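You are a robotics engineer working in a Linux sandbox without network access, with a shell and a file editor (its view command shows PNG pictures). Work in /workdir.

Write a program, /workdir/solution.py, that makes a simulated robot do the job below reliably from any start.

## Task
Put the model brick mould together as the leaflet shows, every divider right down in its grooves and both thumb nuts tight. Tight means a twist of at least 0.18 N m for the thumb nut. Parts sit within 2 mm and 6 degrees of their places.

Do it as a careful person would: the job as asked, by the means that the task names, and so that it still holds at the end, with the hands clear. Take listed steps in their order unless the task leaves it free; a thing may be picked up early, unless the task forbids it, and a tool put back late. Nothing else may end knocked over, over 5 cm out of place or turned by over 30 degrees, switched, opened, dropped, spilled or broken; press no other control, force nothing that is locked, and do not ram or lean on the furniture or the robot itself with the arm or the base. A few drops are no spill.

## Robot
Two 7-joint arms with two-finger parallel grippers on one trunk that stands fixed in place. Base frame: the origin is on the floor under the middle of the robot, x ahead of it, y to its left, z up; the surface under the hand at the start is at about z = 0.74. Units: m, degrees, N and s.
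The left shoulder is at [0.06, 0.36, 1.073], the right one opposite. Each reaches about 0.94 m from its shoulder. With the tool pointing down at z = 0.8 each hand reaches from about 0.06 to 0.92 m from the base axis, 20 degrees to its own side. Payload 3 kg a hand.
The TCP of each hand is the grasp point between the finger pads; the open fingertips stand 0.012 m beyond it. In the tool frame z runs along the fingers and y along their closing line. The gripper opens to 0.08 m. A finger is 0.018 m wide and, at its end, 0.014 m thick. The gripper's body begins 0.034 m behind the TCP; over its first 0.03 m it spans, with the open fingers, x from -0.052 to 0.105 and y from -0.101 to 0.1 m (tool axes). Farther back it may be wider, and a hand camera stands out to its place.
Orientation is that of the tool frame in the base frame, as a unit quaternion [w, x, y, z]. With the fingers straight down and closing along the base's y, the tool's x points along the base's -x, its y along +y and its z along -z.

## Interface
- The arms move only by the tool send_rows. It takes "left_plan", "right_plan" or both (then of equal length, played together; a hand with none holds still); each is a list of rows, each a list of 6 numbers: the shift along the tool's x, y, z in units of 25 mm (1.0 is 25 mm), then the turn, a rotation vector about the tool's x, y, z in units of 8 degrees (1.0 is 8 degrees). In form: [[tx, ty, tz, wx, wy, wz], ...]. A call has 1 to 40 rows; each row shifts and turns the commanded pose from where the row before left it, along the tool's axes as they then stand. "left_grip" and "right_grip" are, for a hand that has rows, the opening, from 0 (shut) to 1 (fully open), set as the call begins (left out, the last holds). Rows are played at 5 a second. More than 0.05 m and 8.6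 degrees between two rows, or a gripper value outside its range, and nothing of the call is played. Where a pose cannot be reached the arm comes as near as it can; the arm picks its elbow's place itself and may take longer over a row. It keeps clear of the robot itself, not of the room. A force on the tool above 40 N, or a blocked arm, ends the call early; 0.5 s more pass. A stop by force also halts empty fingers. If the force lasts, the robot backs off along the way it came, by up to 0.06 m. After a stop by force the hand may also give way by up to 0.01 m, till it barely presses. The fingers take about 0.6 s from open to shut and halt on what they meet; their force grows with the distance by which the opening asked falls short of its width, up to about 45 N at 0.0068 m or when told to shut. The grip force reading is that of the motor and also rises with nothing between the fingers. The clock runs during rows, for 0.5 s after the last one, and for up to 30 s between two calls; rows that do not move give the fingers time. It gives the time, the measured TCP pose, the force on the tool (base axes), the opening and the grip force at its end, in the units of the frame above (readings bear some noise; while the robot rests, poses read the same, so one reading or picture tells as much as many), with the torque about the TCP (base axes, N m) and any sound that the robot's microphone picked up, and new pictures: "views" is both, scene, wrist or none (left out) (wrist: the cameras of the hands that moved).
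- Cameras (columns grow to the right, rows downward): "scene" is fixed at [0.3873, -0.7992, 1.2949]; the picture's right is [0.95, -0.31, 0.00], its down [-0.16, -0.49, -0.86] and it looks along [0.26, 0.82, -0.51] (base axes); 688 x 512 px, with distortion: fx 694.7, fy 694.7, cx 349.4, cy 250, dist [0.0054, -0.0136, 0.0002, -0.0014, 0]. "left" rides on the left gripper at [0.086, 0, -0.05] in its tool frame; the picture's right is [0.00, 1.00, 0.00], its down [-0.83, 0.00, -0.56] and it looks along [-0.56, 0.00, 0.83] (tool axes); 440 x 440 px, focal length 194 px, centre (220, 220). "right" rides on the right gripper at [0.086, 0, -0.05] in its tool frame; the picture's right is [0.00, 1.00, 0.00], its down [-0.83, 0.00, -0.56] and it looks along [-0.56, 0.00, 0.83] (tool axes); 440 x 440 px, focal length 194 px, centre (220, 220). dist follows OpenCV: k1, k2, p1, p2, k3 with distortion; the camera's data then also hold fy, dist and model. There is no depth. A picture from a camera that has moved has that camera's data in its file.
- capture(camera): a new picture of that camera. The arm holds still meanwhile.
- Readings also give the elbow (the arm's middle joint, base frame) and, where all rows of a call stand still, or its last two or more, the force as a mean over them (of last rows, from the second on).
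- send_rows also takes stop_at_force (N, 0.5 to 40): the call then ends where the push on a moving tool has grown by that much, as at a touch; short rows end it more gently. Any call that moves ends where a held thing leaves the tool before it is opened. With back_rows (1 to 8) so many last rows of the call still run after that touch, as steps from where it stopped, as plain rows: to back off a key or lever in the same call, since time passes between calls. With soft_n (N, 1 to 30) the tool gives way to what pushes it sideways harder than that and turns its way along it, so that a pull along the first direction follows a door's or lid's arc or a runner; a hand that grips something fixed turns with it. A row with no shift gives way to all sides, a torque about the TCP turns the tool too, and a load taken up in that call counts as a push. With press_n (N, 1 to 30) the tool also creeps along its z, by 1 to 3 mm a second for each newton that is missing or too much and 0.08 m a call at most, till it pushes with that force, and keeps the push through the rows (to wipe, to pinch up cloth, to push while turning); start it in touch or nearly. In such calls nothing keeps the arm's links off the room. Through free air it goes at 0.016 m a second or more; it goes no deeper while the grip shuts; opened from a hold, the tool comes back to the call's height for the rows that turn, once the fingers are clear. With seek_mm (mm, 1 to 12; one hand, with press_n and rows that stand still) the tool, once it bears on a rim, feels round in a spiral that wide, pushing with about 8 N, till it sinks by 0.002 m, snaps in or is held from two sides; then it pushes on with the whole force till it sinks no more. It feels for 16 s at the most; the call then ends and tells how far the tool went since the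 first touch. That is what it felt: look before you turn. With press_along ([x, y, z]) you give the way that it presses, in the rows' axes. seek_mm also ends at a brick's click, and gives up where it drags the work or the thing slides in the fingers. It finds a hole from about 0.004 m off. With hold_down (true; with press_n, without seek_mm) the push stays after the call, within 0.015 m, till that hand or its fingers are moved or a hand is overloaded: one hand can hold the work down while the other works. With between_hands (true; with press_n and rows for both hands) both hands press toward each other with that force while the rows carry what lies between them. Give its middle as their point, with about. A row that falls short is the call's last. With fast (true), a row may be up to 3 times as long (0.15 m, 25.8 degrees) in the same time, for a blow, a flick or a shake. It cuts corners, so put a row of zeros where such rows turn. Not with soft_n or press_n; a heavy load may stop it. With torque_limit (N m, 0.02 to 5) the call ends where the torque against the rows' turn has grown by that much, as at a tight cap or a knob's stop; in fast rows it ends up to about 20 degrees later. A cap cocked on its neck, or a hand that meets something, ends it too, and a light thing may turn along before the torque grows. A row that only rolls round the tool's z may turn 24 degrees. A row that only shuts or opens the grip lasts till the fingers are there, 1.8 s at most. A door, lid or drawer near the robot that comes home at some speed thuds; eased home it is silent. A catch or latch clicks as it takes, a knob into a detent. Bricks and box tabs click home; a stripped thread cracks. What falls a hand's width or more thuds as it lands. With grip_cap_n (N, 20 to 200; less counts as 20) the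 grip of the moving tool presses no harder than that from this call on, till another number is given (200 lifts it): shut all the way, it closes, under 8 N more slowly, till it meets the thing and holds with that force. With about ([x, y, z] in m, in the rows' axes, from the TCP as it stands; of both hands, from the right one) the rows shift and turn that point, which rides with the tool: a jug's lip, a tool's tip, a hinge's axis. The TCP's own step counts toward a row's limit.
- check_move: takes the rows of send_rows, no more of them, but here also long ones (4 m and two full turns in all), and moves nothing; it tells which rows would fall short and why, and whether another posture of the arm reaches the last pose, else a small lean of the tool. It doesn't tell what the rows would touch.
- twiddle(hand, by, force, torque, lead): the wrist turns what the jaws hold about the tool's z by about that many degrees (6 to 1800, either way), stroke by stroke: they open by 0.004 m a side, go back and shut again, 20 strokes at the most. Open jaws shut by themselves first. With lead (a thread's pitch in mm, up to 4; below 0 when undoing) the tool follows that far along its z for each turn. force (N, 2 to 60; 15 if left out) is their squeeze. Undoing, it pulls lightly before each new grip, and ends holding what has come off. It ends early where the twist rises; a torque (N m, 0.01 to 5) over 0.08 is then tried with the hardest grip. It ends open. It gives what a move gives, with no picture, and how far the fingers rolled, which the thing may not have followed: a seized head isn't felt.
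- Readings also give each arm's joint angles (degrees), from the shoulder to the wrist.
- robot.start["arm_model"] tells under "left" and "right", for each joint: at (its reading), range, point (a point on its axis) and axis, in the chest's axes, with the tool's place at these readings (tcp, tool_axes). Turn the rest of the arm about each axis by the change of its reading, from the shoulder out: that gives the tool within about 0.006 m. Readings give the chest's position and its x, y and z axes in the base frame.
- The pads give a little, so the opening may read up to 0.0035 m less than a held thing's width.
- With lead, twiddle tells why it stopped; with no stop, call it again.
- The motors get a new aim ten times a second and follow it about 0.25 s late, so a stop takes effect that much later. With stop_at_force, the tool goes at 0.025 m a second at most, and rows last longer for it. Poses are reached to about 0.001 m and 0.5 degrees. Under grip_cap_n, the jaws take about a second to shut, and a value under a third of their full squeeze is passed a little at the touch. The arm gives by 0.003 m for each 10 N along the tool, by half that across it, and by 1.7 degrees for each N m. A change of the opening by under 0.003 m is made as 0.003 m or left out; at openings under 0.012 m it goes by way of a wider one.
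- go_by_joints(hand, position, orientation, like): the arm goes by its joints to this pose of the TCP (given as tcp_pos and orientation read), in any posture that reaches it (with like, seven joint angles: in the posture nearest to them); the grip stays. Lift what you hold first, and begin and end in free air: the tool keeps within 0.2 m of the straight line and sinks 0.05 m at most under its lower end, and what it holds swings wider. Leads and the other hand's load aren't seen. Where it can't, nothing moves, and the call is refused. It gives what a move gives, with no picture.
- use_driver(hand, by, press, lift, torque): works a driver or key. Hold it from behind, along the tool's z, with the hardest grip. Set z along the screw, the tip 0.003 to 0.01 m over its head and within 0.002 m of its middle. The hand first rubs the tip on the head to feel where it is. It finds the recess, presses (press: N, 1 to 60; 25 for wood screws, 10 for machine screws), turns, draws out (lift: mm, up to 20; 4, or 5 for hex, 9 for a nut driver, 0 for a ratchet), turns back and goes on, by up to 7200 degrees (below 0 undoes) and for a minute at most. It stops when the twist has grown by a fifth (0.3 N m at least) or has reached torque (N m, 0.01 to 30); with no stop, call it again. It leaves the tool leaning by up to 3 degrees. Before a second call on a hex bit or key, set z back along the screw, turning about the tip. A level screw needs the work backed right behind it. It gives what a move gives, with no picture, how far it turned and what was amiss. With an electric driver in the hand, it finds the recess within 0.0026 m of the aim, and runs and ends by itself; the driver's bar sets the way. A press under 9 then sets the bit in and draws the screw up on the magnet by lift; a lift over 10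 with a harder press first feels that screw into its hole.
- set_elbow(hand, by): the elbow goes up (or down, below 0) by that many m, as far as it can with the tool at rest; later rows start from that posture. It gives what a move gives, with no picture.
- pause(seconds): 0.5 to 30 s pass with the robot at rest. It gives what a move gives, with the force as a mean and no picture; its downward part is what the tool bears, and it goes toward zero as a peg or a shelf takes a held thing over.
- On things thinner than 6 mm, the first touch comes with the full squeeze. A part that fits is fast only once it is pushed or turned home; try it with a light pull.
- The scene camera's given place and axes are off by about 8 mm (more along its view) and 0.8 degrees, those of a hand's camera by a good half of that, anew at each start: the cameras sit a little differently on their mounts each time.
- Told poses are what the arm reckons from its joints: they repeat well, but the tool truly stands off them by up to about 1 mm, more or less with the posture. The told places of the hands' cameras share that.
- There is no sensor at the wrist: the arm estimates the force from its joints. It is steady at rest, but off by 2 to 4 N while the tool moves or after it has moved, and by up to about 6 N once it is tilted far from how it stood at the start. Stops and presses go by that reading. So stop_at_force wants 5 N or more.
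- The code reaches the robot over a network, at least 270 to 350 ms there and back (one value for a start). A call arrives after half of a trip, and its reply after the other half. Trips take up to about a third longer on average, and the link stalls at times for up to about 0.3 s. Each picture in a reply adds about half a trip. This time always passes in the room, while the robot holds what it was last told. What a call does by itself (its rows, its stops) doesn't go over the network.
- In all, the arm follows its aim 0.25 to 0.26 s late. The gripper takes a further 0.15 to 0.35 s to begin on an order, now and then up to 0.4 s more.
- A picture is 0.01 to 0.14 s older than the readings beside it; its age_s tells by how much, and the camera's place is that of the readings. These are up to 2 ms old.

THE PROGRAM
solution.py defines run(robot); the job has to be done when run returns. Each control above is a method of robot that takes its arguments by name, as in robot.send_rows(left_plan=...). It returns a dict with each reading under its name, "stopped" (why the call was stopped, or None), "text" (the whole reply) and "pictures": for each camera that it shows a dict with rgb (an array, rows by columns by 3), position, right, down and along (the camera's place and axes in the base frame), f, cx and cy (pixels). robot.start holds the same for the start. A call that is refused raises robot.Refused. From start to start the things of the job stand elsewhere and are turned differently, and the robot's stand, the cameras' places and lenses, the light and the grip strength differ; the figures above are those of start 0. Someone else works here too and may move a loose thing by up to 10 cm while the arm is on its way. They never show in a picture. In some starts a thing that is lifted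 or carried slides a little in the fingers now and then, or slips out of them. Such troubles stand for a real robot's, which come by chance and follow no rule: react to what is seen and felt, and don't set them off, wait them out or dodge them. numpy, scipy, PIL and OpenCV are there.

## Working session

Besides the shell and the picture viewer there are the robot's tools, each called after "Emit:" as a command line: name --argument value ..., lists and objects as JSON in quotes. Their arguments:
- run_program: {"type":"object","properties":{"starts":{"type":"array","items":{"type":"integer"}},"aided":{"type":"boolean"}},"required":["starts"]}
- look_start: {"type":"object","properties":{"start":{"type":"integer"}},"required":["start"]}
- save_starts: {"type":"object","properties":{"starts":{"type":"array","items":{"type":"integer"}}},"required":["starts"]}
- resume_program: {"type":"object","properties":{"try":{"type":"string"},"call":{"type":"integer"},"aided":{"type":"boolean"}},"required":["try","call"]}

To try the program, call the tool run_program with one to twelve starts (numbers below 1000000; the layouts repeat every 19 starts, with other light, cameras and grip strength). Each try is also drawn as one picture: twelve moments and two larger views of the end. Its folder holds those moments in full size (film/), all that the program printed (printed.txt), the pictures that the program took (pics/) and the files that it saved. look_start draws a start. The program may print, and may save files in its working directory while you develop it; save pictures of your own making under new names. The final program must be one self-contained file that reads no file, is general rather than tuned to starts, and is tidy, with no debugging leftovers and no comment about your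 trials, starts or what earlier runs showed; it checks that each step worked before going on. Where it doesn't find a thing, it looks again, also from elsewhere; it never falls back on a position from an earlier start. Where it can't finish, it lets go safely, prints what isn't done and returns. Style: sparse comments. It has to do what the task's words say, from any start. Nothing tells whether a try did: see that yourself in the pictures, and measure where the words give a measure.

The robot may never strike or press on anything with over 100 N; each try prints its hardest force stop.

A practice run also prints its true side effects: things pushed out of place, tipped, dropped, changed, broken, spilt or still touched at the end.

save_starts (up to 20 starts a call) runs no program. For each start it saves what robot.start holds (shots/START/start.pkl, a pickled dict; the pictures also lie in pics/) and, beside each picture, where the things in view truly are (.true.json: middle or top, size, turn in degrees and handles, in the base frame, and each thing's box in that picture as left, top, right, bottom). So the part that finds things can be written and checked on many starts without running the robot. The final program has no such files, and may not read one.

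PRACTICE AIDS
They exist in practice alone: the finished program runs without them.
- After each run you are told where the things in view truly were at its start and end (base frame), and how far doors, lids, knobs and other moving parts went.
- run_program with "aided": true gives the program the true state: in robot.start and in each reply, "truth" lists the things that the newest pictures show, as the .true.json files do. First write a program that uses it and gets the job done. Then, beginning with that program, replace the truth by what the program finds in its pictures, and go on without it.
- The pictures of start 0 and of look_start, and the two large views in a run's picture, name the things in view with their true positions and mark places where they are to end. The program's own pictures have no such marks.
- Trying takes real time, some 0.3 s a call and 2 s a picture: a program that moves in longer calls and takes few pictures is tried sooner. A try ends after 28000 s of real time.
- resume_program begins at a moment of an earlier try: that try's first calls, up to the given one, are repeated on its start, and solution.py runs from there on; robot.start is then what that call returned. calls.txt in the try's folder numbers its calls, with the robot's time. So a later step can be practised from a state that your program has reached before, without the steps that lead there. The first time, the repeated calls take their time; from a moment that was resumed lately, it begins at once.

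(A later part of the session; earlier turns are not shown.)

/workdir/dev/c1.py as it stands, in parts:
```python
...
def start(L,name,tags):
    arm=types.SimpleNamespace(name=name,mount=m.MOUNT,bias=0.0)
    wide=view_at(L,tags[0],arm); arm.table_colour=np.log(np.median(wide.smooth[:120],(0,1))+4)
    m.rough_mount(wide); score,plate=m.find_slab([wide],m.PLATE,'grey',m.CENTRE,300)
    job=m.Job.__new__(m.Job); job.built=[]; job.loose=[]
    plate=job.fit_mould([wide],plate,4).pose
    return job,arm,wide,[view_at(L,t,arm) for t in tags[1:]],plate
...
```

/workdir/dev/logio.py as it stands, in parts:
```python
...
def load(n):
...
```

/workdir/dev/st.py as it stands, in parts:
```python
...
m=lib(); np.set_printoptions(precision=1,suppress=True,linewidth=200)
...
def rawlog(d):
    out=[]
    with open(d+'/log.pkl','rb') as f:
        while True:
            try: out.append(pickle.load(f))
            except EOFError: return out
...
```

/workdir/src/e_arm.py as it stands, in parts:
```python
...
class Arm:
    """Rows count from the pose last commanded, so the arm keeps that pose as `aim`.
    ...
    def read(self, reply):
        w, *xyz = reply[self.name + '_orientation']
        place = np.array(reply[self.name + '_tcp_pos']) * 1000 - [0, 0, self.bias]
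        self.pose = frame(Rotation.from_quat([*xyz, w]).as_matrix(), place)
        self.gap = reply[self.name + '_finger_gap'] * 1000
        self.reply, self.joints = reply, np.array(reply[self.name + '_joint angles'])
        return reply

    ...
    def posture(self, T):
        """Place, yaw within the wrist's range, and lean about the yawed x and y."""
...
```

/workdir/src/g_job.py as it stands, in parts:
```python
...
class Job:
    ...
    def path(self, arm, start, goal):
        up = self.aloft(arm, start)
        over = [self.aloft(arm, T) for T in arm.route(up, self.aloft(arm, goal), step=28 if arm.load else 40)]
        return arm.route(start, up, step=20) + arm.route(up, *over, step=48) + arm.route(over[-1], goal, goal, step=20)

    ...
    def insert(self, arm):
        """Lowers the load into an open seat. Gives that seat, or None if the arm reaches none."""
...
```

Emit:
run_program --starts '[53,54,55,57]' --aided true

```text
start 53: the program ran to its end; ended at 2055 s after 680 calls; force stops 3, the hardest at 40 N; side effects: none; picture: runs/017_start53/film.png
truly, at the start (base frame, m): mould plate middle [0.663, 0.055, 0.768], turned -78.0 degrees; slotted spine middle [0.81, 0.363, 0.764], turned -91.0 degrees; mould divider middle [0.606, 0.427, 0.769], turned -91.0 degrees; mould divider middle [0.604, 0.307, 0.769], turned -91.0 degrees; mould divider middle [0.671, 0.426, 0.769], turned -91.0 degrees; mould divider middle [0.669, 0.306, 0.769], turned -91.0 degrees; mould divider middle [0.735, 0.365, 0.769], turned -91.0 degrees; side rail middle [0.752, -0.223, 0.762], turned -91.0 degrees; clamp bar middle [0.639, -0.131, 0.752], turned -91.0 degrees; side rail middle [0.817, -0.225, 0.762], turned -91.0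 degrees; clamp bar middle [0.638, -0.191, 0.752], turned -91.0 degrees; thumb nut middle [0.601, -0.255, 0.761], turned -91.0 degrees; thumb nut middle [0.66, -0.306, 0.761], turned -91.0 degrees; divider parts board middle [0.715, 0.365, 0.75], turned -91.0 degrees; clamp parts board middle [0.712, -0.222, 0.744], turned -91.0 degrees
truly, at the end (base frame, m): mould plate middle [0.662, 0.049, 0.768], turned -80.0 degrees; slotted spine middle [0.662, 0.05, 0.767], turned -80.0 degrees; mould divider middle [0.648, 0.124, 0.777], turned -170.0 degrees; mould divider middle [0.661, 0.05, 0.777], turned 10.0 degrees; mould divider middle [0.655, 0.087, 0.777], turned -170.0 degrees; mould divider middle [0.675, -0.025, 0.777], turned -170.0 degrees; mould divider middle [0.668, 0.012, 0.777], turned -170.0 degrees; side rail middle [0.637, 0.046, 0.767], turned -80.0 degrees; clamp bar middle [0.678, -0.046, 0.782], turned -80.0 degrees; side rail middle [0.686, 0.054, 0.767], turned 100.0 degrees; clamp bar middle [0.644, 0.145, 0.782], turned -80.0 degrees; thumb nut middle [0.678, -0.046, 0.8], turned -85.0 degrees; thumb nut middle [0.645, 0.145, 0.8], turned -70.0 degrees; divider parts board middle [0.715, 0.371, 0.75], turned -92.0 degrees; clamp parts board middle [0.712, -0.222, 0.744], turned -91.0 degrees
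the spine slipped out of the fingers
the rail is not in its seat
the divider slipped out of the fingers
the divider slipped out of the fingers
the divider is not where it was
the divider slipped out of the fingers
the divider slipped out of the fingers
the bar has been moved
the bar slipped out of the fingers
the bar had to be pulled into the open
the nut is not where it was
The mould is together and both nuts are tight.

start 54: the program ran to its end; ended at 1143 s after 526 calls; force stops 1, the hardest at 40 N; side effects: none; picture: runs/017_start54/film.png
truly, at the start (base frame, m): mould plate middle [0.674, 0.108, 0.768], turned -75.0 degrees; slotted spine middle [0.802, 0.395, 0.764], turned -95.0 degrees; mould divider middle [0.603, 0.473, 0.769], turned -95.0 degrees; mould divider middle [0.592, 0.354, 0.769], turned -95.0 degrees; mould divider middle [0.668, 0.468, 0.769], turned -95.0 degrees; mould divider middle [0.657, 0.348, 0.769], turned -95.0 degrees; mould divider middle [0.727, 0.402, 0.769], turned -95.0 degrees; side rail middle [0.75, -0.17, 0.762], turned -90.0 degrees; clamp bar middle [0.635, -0.08, 0.752], turned -90.0 degrees; side rail middle [0.815, -0.17, 0.762], turned -90.0 degrees; clamp bar middle [0.635, -0.14, 0.752], turned -90.0 degrees; thumb nut middle [0.6, -0.205, 0.761], turned -90.0 degrees; thumb nut middle [0.66, -0.255, 0.761], turned -90.0 degrees; clamp parts board middle [0.71, -0.17, 0.744], turned -90.0 degrees; divider parts board middle [0.707, 0.404, 0.75], turned -95.0 degrees
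truly, at the end (base frame, m): mould plate middle [0.674, 0.109, 0.768], turned -75.0 degrees; slotted spine middle [0.674, 0.109, 0.767], turned -75.0 degrees; mould divider middle [0.47, 0.029, 0.759], turned -90.0 degrees; mould divider middle [0.674, 0.109, 0.777], turned -165.0 degrees; mould divider middle [0.694, 0.036, 0.777], turned -165.0 degrees; mould divider middle [0.684, 0.072, 0.777], turned -165.0 degrees; mould divider middle [0.665, 0.146, 0.777], turned -165.0 degrees; side rail middle [0.65, 0.102, 0.767], turned -75.0 degrees; clamp bar middle [0.635, -0.08, 0.752], turned -90.0 degrees; side rail middle [0.698, 0.115, 0.767], turned 105.0 degrees; clamp bar middle [0.635, -0.14, 0.752], turned -90.0 degrees; thumb nut middle [0.6, -0.205, 0.761], turned -90.0 degrees; thumb nut middle [0.66, -0.255, 0.761], turned -90.0 degrees; divider parts board middle [0.707, 0.404, 0.75], turned -95.0 degrees; clamp parts board middle [0.71, -0.17, 0.744], turned -90.0 degrees
the spine slipped out of the fingers
the rail is not where it was
the divider is not where it was
the divider does not go in
the divider does not go in
the divider does not go in
the divider does not go in
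the divider does not go in
the divider does not go in
the divider does not go in
The mould is together and both nuts are tight.

start 55: the program ran to its end; ended at 1007 s after 422 calls; force stops 0; side effects: mld divider0 is still touched; picture: runs/017_start55/film.png
truly, at the start (base frame, m): mould plate middle [0.691, -0.029, 0.768], turned -122.0 degrees; slotted spine middle [0.793, 0.253, 0.764], turned -87.0 degrees; mould divider middle [0.586, 0.304, 0.769], turned -87.0 degrees; mould divider middle [0.591, 0.184, 0.769], turned -87.0 degrees; mould divider middle [0.651, 0.307, 0.769], turned -87.0 degrees; mould divider middle [0.656, 0.187, 0.769], turned -87.0 degrees; mould divider middle [0.718, 0.25, 0.769], turned -87.0 degrees; side rail middle [0.755, -0.32, 0.762], turned -89.0 degrees; clamp bar middle [0.639, -0.231, 0.752], turned -89.0 degrees; side rail middle [0.82, -0.319, 0.762], turned -89.0 degrees; clamp bar middle [0.64, -0.291, 0.752], turned -89.0 degrees; thumb nut middle [0.606, -0.357, 0.761], turned -89.0 degrees; thumb nut middle [0.667, -0.406, 0.761], turned -89.0 degrees; divider parts board middle [0.698, 0.249, 0.75], turned -87.0 degrees; clamp parts board middle [0.715, -0.32, 0.744], turned -89.0 degrees; mould leaflet middle [0.973, 0.048, 0.873], turned -92.0 degrees
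truly, at the end (base frame, m): mould plate middle [0.691, -0.029, 0.768], turned -122.0 degrees; slotted spine middle [0.691, -0.029, 0.767], turned -122.0 degrees; mould divider middle [0.5, 0.029, 0.862], turned 0.0 degrees; mould divider middle [0.671, -0.061, 0.777], turned 148.0 degrees; mould divider middle [0.711, 0.004, 0.777], turned 148.0 degrees; mould divider middle [0.651, -0.093, 0.777], turned 148.0 degrees; mould divider middle [0.691, -0.028, 0.777], turned 149.0 degrees; side rail middle [0.67, -0.015, 0.767], turned -121.0 degrees; clamp bar middle [0.639, -0.231, 0.752], turned -89.0 degrees; side rail middle [0.712, -0.041, 0.767], turned 58.0 degrees; clamp bar middle [0.64, -0.291, 0.752], turned -89.0 degrees; thumb nut middle [0.606, -0.357, 0.761], turned -89.0 degrees; thumb nut middle [0.667, -0.406, 0.761], turned -89.0 degrees; divider parts board middle [0.699, 0.249, 0.75], turned -87.0 degrees; clamp parts board middle [0.715, -0.32, 0.744], turned -89.0 degrees
the spine slipped out of the fingers
the rail slipped out of the fingers
the divider is not where it was
the divider slipped out of the fingers
the left hand did not get there
the left hand did not get there
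the left hand did not get there
the divider slipped out of the fingers
the left hand did not get there
the left hand did not get there
the left hand did not get there
the left hand did not get there
the left hand did not get there
the left hand did not get there
the left hand did not get there
the left hand did not get there
the left hand did not get there
the left hand did not get there
Giving up: the divider could not be fitted
the left hand did not get there
the left hand did not get there
the left hand did not get there
the left hand did not get there
Not done: divider, bar, bar, nut, nut

start 57: the program ran to its end; ended at 1178 s after 528 calls; force stops 0; side effects: mld nut0 is still touched; picture: runs/017_start57/film.png
truly, at the start (base frame, m): mould plate middle [0.695, 0.023, 0.768], turned -115.0 degrees; slotted spine middle [0.775, 0.305, 0.764], turned -98.0 degrees; mould divider middle [0.579, 0.391, 0.769], turned -98.0 degrees; mould divider middle [0.564, 0.272, 0.769], turned -98.0 degrees; mould divider middle [0.644, 0.383, 0.769], turned -98.0 degrees; mould divider middle [0.628, 0.264, 0.769], turned -98.0 degrees; mould divider middle [0.701, 0.315, 0.769], turned -98.0 degrees; side rail middle [0.749, -0.264, 0.762], turned -92.0 degrees; clamp bar middle [0.636, -0.171, 0.752], turned -92.0 degrees; side rail middle [0.814, -0.266, 0.762], turned -92.0 degrees; clamp bar middle [0.635, -0.231, 0.752], turned -92.0 degrees; thumb nut middle [0.598, -0.295, 0.761], turned -92.0 degrees; thumb nut middle [0.656, -0.346, 0.761], turned -92.0 degrees; divider parts board middle [0.681, 0.318, 0.75], turned -98.0 degrees; clamp parts board middle [0.709, -0.263, 0.744], turned -92.0 degrees
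truly, at the end (base frame, m): mould plate middle [0.695, 0.023, 0.768], turned -116.0 degrees; slotted spine middle [0.695, 0.023, 0.767], turned -116.0 degrees; mould divider middle [0.728, 0.091, 0.777], turned 155.0 degrees; mould divider middle [0.678, -0.011, 0.777], turned 155.0 degrees; mould divider middle [0.711, 0.057, 0.777], turned 155.0 degrees; mould divider middle [0.662, -0.046, 0.777], turned 155.0 degrees; mould divider middle [0.695, 0.023, 0.777], turned 155.0 degrees; side rail middle [0.672, 0.033, 0.767], turned -115.0 degrees; clamp bar middle [0.653, -0.065, 0.782], turned -116.0 degrees; side rail middle [0.718, 0.012, 0.767], turned 64.0 degrees; clamp bar middle [0.737, 0.11, 0.782], turned -115.0 degrees; thumb nut middle [0.534, -0.347, 1.015], turned -88.0 degrees; thumb nut middle [0.656, -0.346, 0.761], turned -92.0 degrees; divider parts board middle [0.681, 0.318, 0.75], turned -98.0 degrees; clamp parts board middle [0.709, -0.263, 0.744], turned -92.0 degrees; sealed plaster tub middle [0.985, 0.615, 0.803], turned -75.0 degrees
the spine slipped out of the fingers
the rail is not where it was
the divider is not where it was
the divider slipped out of the fingers
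the divider is not where it was
the divider is not where it was
the bar slipped out of the fingers
the nut slipped out of the fingers
it found no way there; nothing moved
it found no way there; nothing moved
it found no way there; nothing moved
it found no way there; nothing moved
it found no way there; nothing moved
it found no way there; nothing moved
it found no way there; nothing moved
it found no way there; nothing moved
it found no way there; nothing moved
it found no way there; nothing moved
it found no way there; nothing moved
Giving up: the nut could not be fitted
it found no way there; nothing moved
it found no way there; nothing moved
it found no way there; nothing moved
it found no way there; nothing moved
Not done: nut, nut
```

```bash
cd /workdir; grep -n "####\|^!!\|^==\|^mould" runs/017_start54/dbg.txt | cut -c1-150 | sed -n 1,32p; n=$(grep -n "does not go in" runs/017_start54/dbg.txt | head -1 | cut -d: -f1); sed -n "$((n-34)),$((n))p" runs/017_start54/dbg.txt | cut -c1-170
```

```text
21:== spine left direct 70.20
26:#### DROP spine 6 16 [766.  324.7 837. ] 43
27:!! the spine slipped out of the fingers
32:== spine left direct 122.10
47:== rail right direct 37.90
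61:#### MOVED rail [-51.4  62.1   0. ]
66:== rail right direct 229.60
68:!! the rail is not where it was
73:== rail right direct 270.70
91:== divider left direct 345.40
95:#### PLATE [-42.9   0.    0.    0.    0.    0. ]
115:== divider left direct 403.30
128:#### MOVED divider [-22.7  28.3   0. ]
129:== divider left direct 445.20
131:!! the divider is not where it was
136:== divider left direct 463.10
149:== divider left direct 518.00
155:mould [674.1 109.4 742.1] 104.90 0.7026769 0.53
164:== divider left direct 571.10
171:mould [674.4 108.9 742. ] 104.94 0.6667391 0.53
175:mould [674.1 108.8 742.1] 104.94 0.67351055 0.52
179:mould [674.4 108.8 742.2] 104.90 0.6749755 0.54
183:mould [674.2 109.  742.1] 104.93 0.6814842 0.53
184:!! the divider does not go in
188:== divider left direct 657.20
195:mould [674.1 109.  742.1] 104.87 0.68035954 0.53
199:mould [674.6 109.1 742.1] 104.86 0.6794745 0.54
203:mould [674.3 108.7 742.1] 104.91 0.6881599 0.54
207:mould [674.2 109.  742.2] 104.94 0.67855346 0.53
208:!! the divider does not go in
212:== divider left direct 738.00
220:mould [674.4 109.  742.1] 104.91 0.6785118 0.53
pick divider left 227 True q 0.68 [ 0.5  0.3  0.2  0.1  0.  -0.3] hand [667.9 468.3 788.   -5.1   0.    0.2] open 36 [ 0.  0. 38.]
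  near q 0.69 0.71 [-0.2 -0.1  0.5 -0.  -0.   0.2] [-0.1  0.1  0.6 -0.1  0.   0.1]
  shut 0.20 19.20
  load 236 [-0.   0.2  0.1 -0.3 -0.2  0.1] q 0.77
  plate [ 0.8 -0.2 -0.5 -0.   0.1 -0.1] q 0.07 | plate err [-37.2   0.4  -0.2] rel err [36.   0.9  1.4] true [-99.4  -0.8  87. ]
mould [674.1 109.4 742.1] 104.90 0.7026769 0.53
  load 240 [-0.   0.2  0.1 -0.2 -0.3  0.1] q 0.87
  plate [ 0.9 -1.   0.3 -0.  -0.  -0.1] q 0.48 | plate err [ 1.3 -1.2  0.3] rel err [-0.5  0.1  0.9] true [-51.6   0.2  89. ]
  load 243 [-0.   0.2  0.1 -0.2 -0.2  0.2] q 0.86
  plate [-0.4  0.1  0.1 -0.  -0.1 -0. ] q 0.51 | plate err [ 0.9 -1.2  0.4] rel err [0.1 0.  0.6] true [-75.3   0.3  63.2]
  load 246 [-0.1  0.   0.1 -0.1 -1.1  0.1] q 0.37
  plate [-0.1  0.   0.4  0.1  0.   0. ] q 0.41 | plate err [ 0.8 -1.1  0.8] rel err [-0.6  0.4 -0.2] true [-75.6  -0.6  36.1]
  depth [-0.2 -0.2  0.4] F [0.0, 2.0, 6.0]
judge divider 249 [-0.2 -0.2  0.2  0.  -0.4  0.3] apart 0.6 q [0.65] | plate err [ 0.7 -1.   0.2] rel err [-0.1  0.3  0.8] true [-75.7  -0.6  34.9]
== divider left direct 571.10
pick divider left 253 True q 0.73 [ 0.2  0.2  0.3  0.4  0.  -0.1] hand [603.  474.4 788.   -5.1   0.   -0. ] open 36 [ 0.  0. 38.]
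  near q 0.75 0.75 [-0.2  0.1  0.2 -0.  -0.  -0.1] [-0.2  0.   0.1  0.1 -0.   0. ]
  shut 0.11 19.20
  load 262 [ 0.1  0.1  0.1 -0.   0.3 -0.2] q 0.66
  plate [ 0.1  0.   0.3  0.1 -0.1 -0.1] q 0.39 | plate err [ 0.8 -0.9  0.5] rel err [-0.   0.1  0.7] true [-13.3   0.5  88. ]
  stop left 598.90 [ 0.5 -0.5 11.1] [0.4, 1.6, 2.4] 19.20 stopped in row 6 (left hand): the force on the tool changed by as much as was asked; the c 
mould [674.4 108.9 742. ] 104.94 0.6667391 0.53
  load 268 [ 0.1  0.1 -0.   0.   0.3 -0.1] q 0.67
  plate [ 0.6 -0.7  0.4  0.  -0.  -0.1] q 0.42 | plate err [ 0.4 -1.1  0.3] rel err [ 0.2 -0.4  0.1] true [-14.3   0.7  90. ]
  stop left 612.50 [-0.3 -0.1 11.2] [0.0, 1.1, 2.8] 19.20 stopped in row 6 (left hand): the force on the tool changed by as much as was asked; the c 
mould [674.1 108.8 742.1] 104.94 0.67351055 0.52
  load 274 [ 0.2  0.  -0.1  0.   0.1 -0.1] q 0.64
  plate [ 0.6 -0.9  0.4  0.  -0.  -0.1] q 0.41 | plate err [ 0.4 -1.   0.5] rel err [ 0.  -0.3  0.7] true [-13.3   0.4  89. ]
  stop left 626.10 [-0.  -0.1 11.3] [0.3, 1.9, 1.1] 19.20 stopped in row 6 (left hand): the force on the tool changed by as much as was asked; the c 
mould [674.4 108.8 742.2] 104.90 0.6749755 0.54
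  load 280 [ 0.2  0.  -0.1  0.1  0.3 -0.2] q 0.64
  plate [ 0.9 -0.7  0.4  0.  -0.  -0. ] q 0.42 | plate err [ 0.5 -1.   0.5] rel err [ 0.4 -0.2  0. ] true [-13.3   0.5  89. ]
  stop left 639.80 [ 0.3 -0.6 10.9] [1.1, 1.2, 2.4] 19.20 stopped in row 6 (left hand): the force on the tool changed by as much as was asked; the c 
mould [674.2 109.  742.1] 104.93 0.6814842 0.53
!! the divider does not go in
```

```bash
cd /workdir; n=$(grep -n "did not get there" runs/017_start55/dbg.txt | head -1 | cut -d: -f1); sed -n "$((n-12)),$((n+45))p" runs/017_start55/dbg.txt | cut -c1-190; echo; n=$(grep -n "no way" runs/017_start57/dbg.txt | head -1 | cut -d: -f1); sed -n "$((n-12)),$((n+5))p" runs/017_start57/dbg.txt | cut -c1-250
```

```text
  stop left 644.90 [ 0.5 -0.6  2. ] [-0.2, 1.8, -0.1] 60.80 stopped in row 7 (left hand): the force on the tool changed by as much as was asked; the c 
  shut 1.17 44.00
  load 256 [ 1.2 -0.1  0.5  0.   0.  -0. ] q 0.57
check left every row is in reach
check right every row is in reach
meet [500.   43.8 864.1 -90.    0.  -45. ] [500.   16.2 875.9  90.    0.  -45. ] [ 0.  0. 38.]
  load 260 [-2.1  0.   0.7 -0.1 -0.3  0.1] q 0.32
  swung 260 [-2.6  0.2  0.7 -0.2 -0.6  0.5] q 0.35
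  take 263 [ 1.8 -0.1 -0.3 -0.7 -0.  -0.1] q 0.76
  take 265 [-0.  -0.1 -0.1 -0.3 -0.  -0.1] q 0.76
  taken 19.20 [1.4, -1.2, -0.1]
  stop left 686.20 [ -1.3 -20.  -17.1] [2.4, 1.2, 2.8] 57.00 stopped in row 4 (left hand): the arm was blocked (forearm on something outside); the comm 
!! the left hand did not get there
  stop left 687.60 [  0.3 -62.2 -61.5] [1.9, 1.5, 2.0] 57.00 stopped in row 3 (left hand): the arm was blocked (forearm on something outside); the comm 
  stop left 689.00 [ -89.2 -355.    19. ] [2.0, 1.5, 1.7] 57.00 stopped in row 3 (left hand): the arm was blocked; the commanded pose is now the measured  
!! the left hand did not get there
  stop left 690.60 [ -2.  -71.5 -67.4] [2.2, 0.2, 1.7] 57.00 stopped in row 2 (left hand): the arm was blocked (forearm on something outside); the comm 
  stop left 692.50 [ -90.3 -353.8   22.3] [1.8, 0.6, 1.9] 57.00 stopped in row 3 (left hand): the arm was blocked (forearm on something outside); the comm 
!! the left hand did not get there
  stop left 694.50 [ -2.  -70.6 -66.4] [1.9, 0.2, 0.9] 57.00 stopped in row 2 (left hand): the arm was blocked; the commanded pose is now the measured  
  load 280 [-0.1  0.   0.1 -0.2  0.  -0.1] q 0.57
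  stop right 710.60 [-0.5  0.5  7.1] [1.0, 0.7, 1.1] 19.20 stopped in row 12 (right hand): the force on the tool changed by as much as was asked; the 
down divider [470.  30. 740.] 0.00 [470.   30.  778.2   0.1  -0.2  -0. ] left 7.1
== divider right direct 714.30
pick divider right 286 True q 0.72 [ 0.4  0.6  0.4  0.  -0.   0.1] hand [470.  30. 778.  -0.   0.   0.] open 36 [ 0.  0. 38.]
  near q 0.83 0.80 [-0.1 -0.   0.2 -0.  -0.  -0.1] [-0.   0.1  0.3  0.  -0.  -0.1]
  shut 0.13 19.20
  load 295 [ 0.  -0.1 -0.3  0.2  0.4 -0.1] q 0.78
  plate [ 2.1 -0.9  1.3 -0.   0.  -0.1] q 0.60 | plate err [1.2 0.3 0.9] rel err [ 1.   0.1 -0.3] true [21.4  1.5 88. ]
  load 298 [ 0.1 -0.1 -0.4  0.1  0.5  0. ] q 0.64
  plate [-0.2  0.1 -0.1 -0.  -0.1  0. ] q 0.53 | plate err [1.  0.4 0.8] rel err [ 0.4  0.1 -0.1] true [ 0.1 -0.1 64. ]
  load 301 [-0.   0.  -0.2  0.  -0.3 -0. ] q 0.47
  plate [ 0.   0.2  0.   0.1 -0.   0. ] q 0.52 | plate err [1.1 0.6 0.8] rel err [ 0.6  0.1 -0.5] true [-0.8 -0.5 36. ]
  depth [-0.2 -0.5 -0. ] F [0.6, -0.6, 4.8]
judge divider 304 [-0.2  0.3 -0.2 -0.3 -0.3  0.1] apart 0.5 q [0.55] | plate err [ 1.1  0.3 -0. ] rel err [0.5 0.5 0.3] true [-0.8 -0.6 35. ]
== divider left direct 699.40
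pick divider left 309 True q 0.42 [-0.5 -0.8  0.6 -0.2 -0.   0.2] hand [652.  306.8 787.6   2.   -0.    0.1] open 36 [ 0.  0. 38.]
  near q 0.49 0.45 [ 0.3  0.   0.3  0.4  0.  -0.2] [ 0.2 -0.   0.3  0.1  0.   0. ]
  shut 0.10 19.20
#### PLATE [-55.7  -0.    0.    0.    0.    0. ]
  load 318 [-0.1  0.1  0.1 -0.  -0.6  0. ] q 0.28
  swung 318 [-0.2  0.2  0.1  0.  -0.4  0.2] q 0.29
  plate [ 0.3  0.2 -0.1  0.2  0.1  0.1] q -0.12 | plate err [-54.3   0.6  -0.2] rel err [53.  -0.1  0.6] true [-117.3    1.6   88. ]
mould [692.1 -29.5 742.2] -121.42 0.5344565 0.20
  load 322 [-0.2  0.1  0.3 -0.1 -0.5  0. ] q 0.33
  swung 322 [-0.4  0.1  0.4 -0.2 -0.2  0.2] q 0.34
  plate [-1.1 -0.3  0.2 -0.  -0.1 -0.3] q 0.47 | plate err [-1.2  0.8  0.3] rel err [ 0.3 -0.5 -0.5] true [-61.5   0.7  89.1]
  load 325 [-0.1  0.1  0.  -0.1  0.1 -0. ] q 0.30
  swung 325 [-0.3  0.1  0.1 -0.3  0.2 -0.1] q 0.28
  plate [-0.5  0.1  0.1 -0.  -0.1  0. ] q 0.42 | plate err [-1.7  1.   0.4] rel err [0.6 0.3 0. ] true [-38.4  -0.3  63.1]
  load 328 [ 0.1 -0.2 -0.1  0.1 -0.1  0.1] q 0.16
  swung 328 [ 0.2 -0.2 -0.1  0.3 -0.2  0.4] q 0.17
  plate [-0.5  0.2  0.   0.1  0.1  0.1] q 0.32 | plate err [-2.2  1.1  0.4] rel err [ 0.6 -0.1  0.4] true [-38.5  -0.2  35.1]
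  depth [ 0.  -0.3  0. ] F [0.3, 0.6, 4.3]
judge divider 331 [ 0.1  0.2  0.4 -0.3 -0.5  0.5] apart 0.8 q [0.31] | plate err [-1.3  0.5 -0.1] rel err [0.3 0.4 0.7] true [-38.4  -0.3  35.2]
== divider left direct 820.80
pick divider left 335 True q 0.44 [ 0.8  0.3  0.4  0.2 -0.  -0. ] hand [586.8 303.9 787.8   2.2  -0.    0.1] open 36 [ 0.  0. 38.]
  near q 0.51 0.45 [-0.3  0.2  0.3 -0.4 -0.  -0.2] [-0.1 -0.   0.1 -0.1 -0.   0.1]

  shut -0.77 25.30
  stop right 1042.90 [ -34.9 -173.7    0.1] [-1.7, 0.7, -0.7] 0.00 stopped in row 5 (right hand): the held thing left the tool; the commanded pose is now the 
!! the nut slipped out of the fingers
search nut [ 606.2 -260.8  838. ]
  confirm nut [ 655.5 -347.1  761.5] 0.76
found nut [ 608.3 -282.   759.7] 79 top 729 q 0.71
== nut right pass 1053.30
pick nut right 433 False q 0.83 [ 0.5  0.4 -0.1 -5.2  4.2 -1.2] hand [ 595.6 -285.5  765.9   15.8    0.   -25.8] open 34 [ 8.5 -0.   1.7]
  near q 0.32 0.58 [ 1.2  0.  -1.1  0.9  1.7  0.3] [0.5 0.  0.  0.1 0.9 0. ]
  shut -0.58 16.70
check right every row is in reach
unwind right [  81.4  -14.8  -72.2  129.4  152.5  -26.  -163.2] [ 519.3 -349.6 1018.9   10.6   -0.2  -31.1]
!! it found no way there; nothing moved
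check right every row is in reach
  load 446 [-1.1 -0.  -0.3 -0.   0.5  0. ] q 0.30
  swung 446 [-2.4  0.  -0.1  0.   4.3 -0.2] q 0.35
check right right hand would fall short: row 13, 14, 15, 16 (row 13: joint 1, 6 at its end (1 is at the shoulder); short by 0.019 m and 4.0 degrees; another postu
unwind right [  83.5  -17.5  -72.3  130.   145.6  -27.3 -156.4] [ 520.3 -350.3 1020.8   10.6   -0.2  -31.2]
```

```bash
cd /workdir; cat dev/joints.py; python3 dev/joints.py runs/017_start57 right 405 450 | cut -c1-170; python3 dev/joints.py runs/017_start55 left 250 275 | cut -c1-170
```

```text
import sys; sys.path.insert(0,'/workdir/dev')
from st import *
L=rawlog('/workdir/runs/'+sys.argv[1]); h=sys.argv[2]; a,b=int(sys.argv[3]),int(sys.argv[4])
A=m.Arm.__new__(m.Arm); A.name=h; A.side=1 if h=='left' else -1; A.shoulder=np.array([60.,360*A.side,1073]); A.bias=0
np.set_printoptions(precision=0); last=None
for i,(n,k,r) in enumerate(L):
    if a<=i<=b and h+'_tcp_pos' in r and (h+'_plan' in k or k.get('hand')==h):
        A.read(r); q=np.array(r[h+'_joint angles'])
        if last is None or abs(q-last).max()>8: print(i,n[:4],A.posture(A.pose),q,np.array(r[h+'_elbow'])*1000,(r['stopped'] or '')[:40],[x for x in r if 'short' in x]); last=qTraceback (most recent call last):
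  File "/workdir/dev/joints.py", line 3, in <module>
    L=rawlog('/workdir/runs/'+sys.argv[1]); h=sys.argv[2]; a,b=int(sys.argv[3]),int(sys.argv[4])
  File "/workdir/dev/st.py", line 7, in rawlog
    with open(d+'/log.pkl','rb') as f:
         ~~~~^^^^^^^^^^^^^^^^^^^
FileNotFoundError: [Errno 2] No such file or directory: '/workdir/runs/runs/017_start57/log.pkl'
Traceback (most recent call last):
  File "/workdir/dev/joints.py", line 3, in <module>
    L=rawlog('/workdir/runs/'+sys.argv[1]); h=sys.argv[2]; a,b=int(sys.argv[3]),int(sys.argv[4])
  File "/workdir/dev/st.py", line 7, in rawlog
    with open(d+'/log.pkl','rb') as f:
         ~~~~^^^^^^^^^^^^^^^^^^^
FileNotFoundError: [Errno 2] No such file or directory: '/workdir/runs/runs/017_start55/log.pkl'
```

View /workdir/runs/017_start55/film.png

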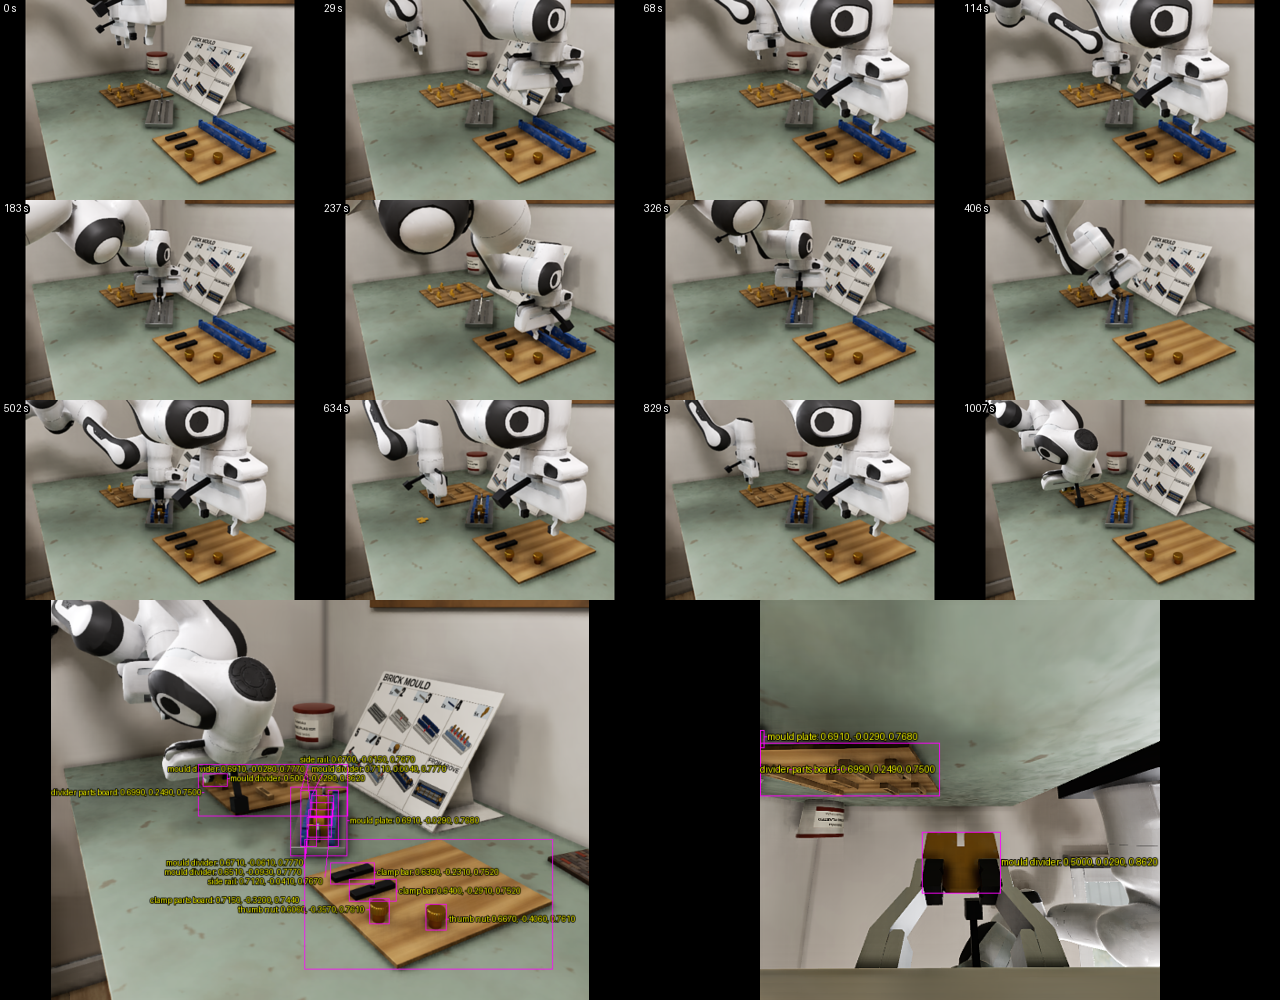

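```bash
cd /workdir; python3 dev/joints.py 017_start57 right 405 450 | cut -c1-170; python3 dev/joints.py 017_start55 left 245 275 | cut -c1-170; python3 - <<'EOF'
import sys; sys.path.insert(0,'/workdir/dev')
import pickle,glob,numpy as np
for d in sorted(glob.glob('/workdir/runs/01[12457]_*')):
    try: f=open(d+'/log.pkl','rb')
    except: continue
    E=[];R=[];bl=[]
    while True:
        try: n,k,r=pickle.load(f)
        except EOFError: break
        if 'left_elbow' in r: E.append(r['left_elbow']); 
        if 'right_elbow' in r: R.append(r['right_elbow'])
        if r.get('stopped') and 'blocked' in r['stopped']: bl.append(r.get('left_elbow'))
    E=np.array(E);R=np.array(R); print(d[-11:].split('/')[-1],int(d.split('start')[1])%19,'L',E[E[:,1].argmax()].round(2),'R',R[R[:,1].argmin()].round(2),bl[:1])
EOF
```

```text
416 send [ 636. -246.  832.   51.   -0.    0.] [ 44.  33. -33. 118.  29.  37. -59.] [ 256. -232. 1301.]  []
418 send [ 598. -295.  800.   51.   -0.    0.] [ 41.  32. -32. 126.  33.  30. -67.] [ 259. -244. 1305.]  []
426 send [ 598. -292.  872.   75.    0.   -0.] [ 42.  21. -34. 128.  20.  36. -82.] [ 221. -277. 1345.]  []
428 send [ 575. -261.  873.    0.   -0.   -0.] [ 60.  22. -48. 132.  28.  37.  -9.] [ 198. -241. 1344.]  []
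430 send [ 597. -230.  872.  -75.   -0.   -0.] [ 71.  34. -58. 124.  43.  45.  60.] [ 195. -180. 1309.]  []
432 send [ 655. -268.  824.   16.    0.    0.] [ 44.  37. -36. 114.  34.  40. -29.] [ 270. -226. 1284.]  []
434 send [ 581. -288.  788.   10.    0.  -30.] [  34.   32.  -18.  125.  135.    7. -124.] [ 267. -253. 1302.]  []
442 send [ 500. -240.  835.   11.   -0.  -31.] [  60.   20.  -36.  138.  150.    5. -132.] [ 188. -235. 1346.]  []
443 send [ 519. -350. 1018.   11.   -0.  -31.] [  81.  -15.  -72.  129.  152.  -26. -163.] [ 129. -427. 1385.]  []
245 send [521.  31. 823.   0.  -0.   0.] [ -2.  33.  36. 122. -33.  35.  58.] [ 289.  319. 1303.]  []
247 send [460.  29. 780.   0.   0.   0.] [  3.  33.  33. 129. -40.  28.  68.] [ 289.  305. 1299.]  []
255 send [500. 300. 823.   0.   0.  -0.] [-33.  16.  36. 147. -27.  22.  28.] [ 214.  402. 1358.]  []
259 send [501.  44. 864. -90.  -0. -45.] [-50.  67.  66. 135. -61.  15. -35.] [ 312.  547. 1164.]  []
272 send [500. 116. 938. -90.   0. -45.] [-70.  65.  81. 144. -47.  26. -46.] [ 236.  607. 1195.] stopped in row 4 (left hand): the arm wa []
011_start19 0 L [0.26 0.48 1.3 ] R [ 0.27 -0.46  1.3 ] []
011_start20 1 L [0.32 0.45 1.24] R [ 0.27 -0.47  1.3 ] []
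011_start22 3 L [-0.02  0.54  1.34] R [ 0.28 -0.44  1.3 ] []
011_start26 7 L [0.28 0.46 1.3 ] R [ 0.26 -0.49  1.29] []
011_start27 8 L [0.3  0.49 1.24] R [ 0.28 -0.45  1.3 ] []
011_start29 10 L [0.25 0.52 1.29] R [ 0.3  -0.45  1.28] []
011_start31 12 L [-0.03  0.53  1.34] R [ 0.28 -0.43  1.3 ] []
011_start35 16 L [-0.02  0.53  1.34] R [ 0.29 -0.41  1.3 ] []
012_start21 2 L [0.27 0.48 1.29] R [ 0.26 -0.59  1.18] []
012_start22 3 L [0.25 0.52 1.28] R [ 0.28 -0.44  1.3 ] []
012_start23 4 L [-0.02  0.51  1.35] R [ 0.28 -0.44  1.3 ] []
012_start24 5 L [0.31 0.47 1.25] R [ 0.26 -0.49  1.29] []
012_start25 6 L [-0.02  0.52  1.34] R [ 0.28 -0.44  1.3 ] []
012_start29 10 L [0.25 0.52 1.29] R [ 0.29 -0.42  1.3 ] []
012_start31 12 L [-0.03  0.55  1.32] R [-0.02 -0.65  1.2 ] []
012_start35 16 L [0.25 0.53 1.28] R [ 0.29 -0.41  1.3 ] []
014_start46 8 L [0.26 0.48 1.3 ] R [ 0.26 -0.6   1.17] []
014_start47 9 L [0.25 0.51 1.29] R [ 0.29 -0.42  1.3 ] []
014_start48 10 L [0.22 0.63 1.16] R [ 0.29 -0.42  1.3 ] []
014_start49 11 L [0.17 0.66 1.14] R [ 0.22 -0.64  1.05] []
014_start50 12 L [0.25 0.62 1.13] R [ 0.29 -0.43  1.3 ] []
014_start51 13 L [0.25 0.51 1.29] R [ 0.24 -0.53  1.28] []
015_start52 14 L [0.26 0.51 1.29] R [ 0.28 -0.45  1.29] []
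015_start53 15 L [0.26 0.5  1.29] R [ 0.28 -0.45  1.3 ] []
015_start54 16 L [0.26 0.56 1.24] R [ 0.29 -0.42  1.3 ] []
015_start55 17 L [0.23 0.57 1.26] R [ 0.22 -0.59  1.24] []
015_start56 18 L [0.3  0.54 1.2 ] R [ 0.19 -0.41  1.37] []
015_start57 0 L [0.27 0.49 1.29] R [ 0.27 -0.46  1.3 ] []
017_start53 15 L [0.19 0.61 1.24] R [ 0.26 -0.6   1.17] []
017_start54 16 L [0.26 0.54 1.25] R [ 0.19 -0.42  1.37] []
017_start55 17 L [0.23 0.62 1.17] R [ 0.26 -0.49  1.29] [[0.2361, 0.6072, 1.1949]]
017_start57 0 L [0.27 0.49 1.29] R [ 0.27 -0.46  1.3 ] []
```

```bash
cd /workdir; cat > dev/elbow.py <<'EOF'
import sys; sys.path.insert(0,'/workdir/dev')
from st import *
np.set_printoptions(precision=0)
for d in sorted(glob.glob('/workdir/runs/'+sys.argv[1])):
    L=rawlog(d)
    for h in ('left','right'):
        A=m.Arm.__new__(m.Arm); A.name=h; A.side=1 if h=='left' else -1; A.shoulder=np.array([60.,360*A.side,1073]); A.bias=0
        last=None
        for i,(n,k,r) in enumerate(L):
            if h+'_tcp_pos' in r and (h+'_plan' in k or k.get('hand')==h):
                A.read(r); e=np.array(r[h+'_elbow'])*1000
                if last is not None and e[1]*A.side>float(sys.argv[2]) and (e[1]-last[0][1])*A.side>15: print(d[-11:],h[0],i,n[:4],last[1],'->',A.posture(A.pose),last[0],'->',e,A.joints)
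                last=e,A.posture(A.pose)
EOF
python3 dev/elbow.py '01[2457]_*' 555 | cut -c1-220
```

```text
012_start21 r 229 send [501.  -6. 884.  90.  -0. -45.] -> [501. -76. 954.  90.  -0. -45.] [ 327. -523. 1168.] -> [ 262. -595. 1176.] [-64.  69.  82. 140. -55.  28. -36.]
012_start31 r 427 send [ 688. -235.  839.   65.    0.    0.] -> [ 664. -291.  799.   65.   -0.    0.] [ 329. -530. 1148.] -> [ 302. -569. 1138.] [ 125.  -73. -109.  108.  -79.   68.  -18.]
012_start31 r 439 send [469.  30. 792.   0.  -0.  -2.] -> [ 429. -480.  999.   -0.   -0.   -0.] [ 370. -400. 1168.] -> [ -18. -653. 1194.] [ 60. -73. -69. 147. -64.  86.  30.]
014_start46 r 263 send [500.  -6. 884.  90.   0. -45.] -> [501. -76. 954.  90.   0. -45.] [ 327. -520. 1173.] -> [ 262. -593. 1180.] [-64.  68.  82. 140. -54.  28. -37.]
014_start46 r 336 send [500.  -5. 883.  90.  -0. -45.] -> [500. -76. 954.  90.  -0. -45.] [ 327. -526. 1162.] -> [ 263. -596. 1172.] [-65.  70.  82. 140. -56.  29. -36.]
014_start46 r 385 send [468.  31. 783.  -0.   0.  -2.] -> [ 591. -480.  929.    0.    0.   -0.] [ 340. -338. 1240.] -> [ 160. -558. 1312.] [-84.  37.  75. 125. -45.  54.  18.]
014_start48 l 197 send [500.  44. 862. -90.   0. -45.] -> [500.  66. 883. -90.   0. -45.] [ 312.  551. 1155.] -> [ 291.  573. 1161.] [-57.  69.  70. 138. -62.  19. -36.]
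014_start48 l 198 send [500.  66. 883. -90.   0. -45.] -> [500. 136. 953. -90.   0. -45.] [ 291.  573. 1161.] -> [ 216.  632. 1163.] [-75.  72.  84. 144. -53.  33. -43.]
014_start49 l 227 send [449.  69. 882. -15. -44. -12.] -> [449. 139. 953. -15. -44. -12.] [ 269.  508. 1275.] -> [ 171.  564. 1303.] [-82.  45.  95. 157.  -1.  18.  -4.]
014_start49 l 391 send [506.  70. 887. -81. -22. -43.] -> [530. 141. 953. -81. -22. -43.] [ 295.  549. 1198.] -> [ 243.  587. 1219.] [-67.  60.  82. 132. -16.  45. -57.]
014_start49 l 480 send [589. 480. 927.   0.  -0.  -0.] -> [497. 176. 957. -90.  -0. -60.] [ 176.  481. 1354.] -> [ 170.  661. 1136.] [-85.  76.  82. 148. -33.  28. -68.]
014_start49 r 184 send [465.  19. 953. 157. -34. -39.] -> [ 500.  -52. 1016.  157.  -34.  -39.] [ 323. -524. 1177.] -> [ 284. -568. 1188.] [ -58.   68.   90.  128.  -22.   50. -114.]
014_start49 r 660 send [500.  -6. 882.  90.  -0. -45.] -> [500. -77. 953.  90.  -0. -45.] [ 325. -508. 1193.] -> [ 259. -584. 1203.] [-64.  64.  82. 142. -48.  24. -42.]
014_start49 r 934 send [470.  29. 840.  90.   0.  -0.] -> [499.  24. 932.  60.  44. -78.] [ 258. -276. 1319.] -> [ 311. -558. 1008.] [-53.  98.  77. 137.   9.   5. -84.]
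014_start49 r 946 send [499.  24. 932.  61.  44. -78.] -> [499.  -6. 932.  61.  44. -78.] [ 311. -558. 1008.] -> [ 293. -582. 1015.] [-58.  97.  76. 140.   8.   8. -84.]
014_start49 r 947 send [499.  -6. 932.  61.  44. -78.] -> [ 499. -106.  932.   60.   44.  -78.] [ 293. -582. 1015.] -> [ 223. -642. 1055.] [-74.  89.  74. 144.  12.  21. -87.]
014_start50 l 198 send [470.  41. 853. -90.   0.   0.] -> [499.  48. 867. -81. -22. -43.] [ 296.  402. 1295.] -> [ 310.  560. 1137.] [-53.  74.  72. 131. -39.  32. -42.]
014_start50 l 211 send [506.  69. 887. -81. -22. -43.] -> [530. 140. 952. -81. -22. -43.] [ 295.  575. 1145.] -> [ 247.  612. 1163.] [-69.  72.  84. 131. -31.  49. -47.]
014_start50 l 292 send [470.  41. 853. -90.  -0.   0.] -> [500.  47. 867. -82. -22. -43.] [ 312.  427. 1270.] -> [ 309.  568. 1111.] [-54.  79.  73. 130. -46.  36. -37.]
014_start50 l 304 send [499.  48. 867. -82. -22. -43.] -> [506.  69. 887. -82. -22. -43.] [ 308.  569. 1111.] -> [ 294.  584. 1115.] [-58.  79.  76. 131. -45.  40. -38.]
014_start50 l 305 send [506.  69. 887. -82. -22. -43.] -> [530. 139. 953. -82. -22. -43.] [ 294.  584. 1115.] -> [ 249.  620. 1131.] [-69.  78.  86. 130. -39.  52. -41.]
014_start50 l 356 send [636. 298. 848. -45.  -0.   0.] -> [628. 330. 871. -75.  -0.   0.] [ 277.  529. 1249.] -> [ 253.  555. 1251.] [-62.  51.  70. 118. -59.  58. -35.]
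014_start50 l 364 send [616. 282. 823. -91.   0.  -0.] -> [616. 344. 787. -91.   0.  -0.] [ 280.  546. 1226.] -> [ 269.  569. 1211.] [-59.  57.  60. 119. -69.  51. -47.]
014_start50 l 395 send [591. 480. 927.   0.   0.   0.] -> [539. 150. 977. -82. -22. -43.] [ 162.  549. 1319.] -> [ 245.  620. 1141.] [-70.  77.  88. 128. -36.  55. -42.]
015_start54 l 193 send [673. 432. 872.  -0.   0.  -0.] -> [696. 462. 872. -75.  -0.   0.] [ 258.  513. 1283.] -> [ 261.  556. 1240.] [-59.  51.  58. 102. -51.  58. -54.]
015_start55 l 379 send [634. 450. 922.   0.   0.  -0.] -> [682. 514. 922. -75.   0.   0.] [ 208.  516. 1319.] -> [ 227.  573. 1256.] [ 112.  -49. -115.  103.  -50.   63.  -59.]
015_start55 r 249 send [ 589. -480.  928.    0.   -0.   -0.] -> [ 682. -573.  922.   75.   -0.    0.] [ 168. -511. 1341.] -> [ 219. -590. 1241.] [ 109.  -52. -115.   98.  -52.   66.  -65.]
017_start53 l 305 send [589. 480. 928.   0.  -0.  -0.] -> [499. 150. 980. -90.   0. -45.] [ 174.  482. 1354.] -> [ 190.  610. 1238.] [-80.  59.  90. 146. -30.  29. -58.]
017_start53 r 401 send [500.  -5. 883.  90.  -0. -46.] -> [500. -76. 953.  90.  -0. -45.] [ 327. -525. 1164.] -> [ 262. -597. 1172.] [-65.  70.  82. 140. -56.  28. -36.]
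017_start55 l 271 send [501.  44. 864. -90.  -0. -45.] -> [501.  66. 884. -90.  -0. -45.] [ 312.  547. 1164.] -> [ 291.  572. 1164.] [-57.  68.  71. 138. -60.  20. -36.]
017_start55 l 272 send [501.  66. 884. -90.  -0. -45.] -> [500. 116. 938. -90.   0. -45.] [ 291.  572. 1164.] -> [ 236.  607. 1195.] [-70.  65.  81. 144. -47.  26. -46.]
017_start55 l 395 send [501.  44. 863. -90.  -0. -45.] -> [501.  65. 884. -90.  -0. -45.] [ 312.  551. 1154.] -> [ 292.  573. 1160.] [-57.  69.  71. 138. -61.  20. -36.]
017_start55 l 396 send [501.  65. 884. -90.  -0. -45.] -> [501. 114. 936. -90.  -0. -45.] [ 292.  573. 1160.] -> [ 239.  617. 1165.] [-70.  71.  81. 142. -55.  30. -41.]
```

```bash
cd /workdir; python3 - <<'EOF'
import pickle,glob
s=pickle.load(open(glob.glob('shots/*/start.pkl')[0],'rb'))
for h in ('left','right'):
    m=s['arm_model'][h]; print(h, m if not isinstance(m,dict) else '\n'.join(f'{k} {v}' for k,v in m.items()))
EOF
```

```text
left at [4.96, 4.34, 2.73, 116.7, -0.13, 58.87, 7.81]
range [[-164.0, 164.0], [-99.0, 99.0], [-164.0, 164.0], [6.0, 174.0], [-164.0, 164.0], [-33.0, 179.0], [-209.0, 119.0]]
point [[0.06, 0.36, 0.0], [0.06, 0.36, 0.0], [0.0838, 0.3579, 0.3151], [0.1654, 0.3469, 0.3089], [0.5335, 0.2967, 0.1816], [0.5335, 0.2967, 0.1816], [0.6209, 0.2847, 0.0747]]
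axis [[0.0, 0.0, -1.0], [0.0865, 0.9963, 0.0], [-0.0754, 0.0066, -0.9971], [0.1338, 0.991, -0.0036], [-0.8489, 0.1165, 0.5156], [0.1349, 0.9909, -0.0017], [-0.0014, 0.0019, 1.0]]
slides [False, False, False, False, False, False, False]
tcp [0.621, 0.2845, -0.0253]
tool_axes [[-1.0, -0.0011, -0.0014], [-0.0011, 1.0, -0.0019], [0.0014, -0.0019, -1.0]]
right at [17.18, -10.42, 5.32, 134.24, 1.26, 56.22, 21.77]
range [[-164.0, 164.0], [-99.0, 99.0], [-164.0, 164.0], [6.0, 174.0], [-164.0, 164.0], [-33.0, 179.0], [-209.0, 119.0]]
point [[0.06, -0.36, 0.0], [0.06, -0.36, 0.0], [0.0054, -0.3769, 0.3108], [0.0803, -0.3457, 0.3256], [0.4185, -0.2089, 0.1802], [0.4185, -0.2089, 0.1802], [0.5001, -0.1763, 0.0731]]
axis [[0.0, 0.0, 1.0], [-0.2953, 0.9554, 0.0], [-0.1728, -0.0534, 0.9835], [-0.3811, 0.9244, -0.0168], [0.7712, 0.3079, -0.5572], [-0.3698, 0.9291, 0.0015], [-0.0019, 0.0009, -1.0]]
slides [False, False, False, False, False, False, False]
tcp [0.4999, -0.1762, -0.0269]
tool_axes [[-1.0, 0.0011, 0.0019], [0.0011, 1.0, 0.0009], [-0.0019, 0.0009, -1.0]]
```

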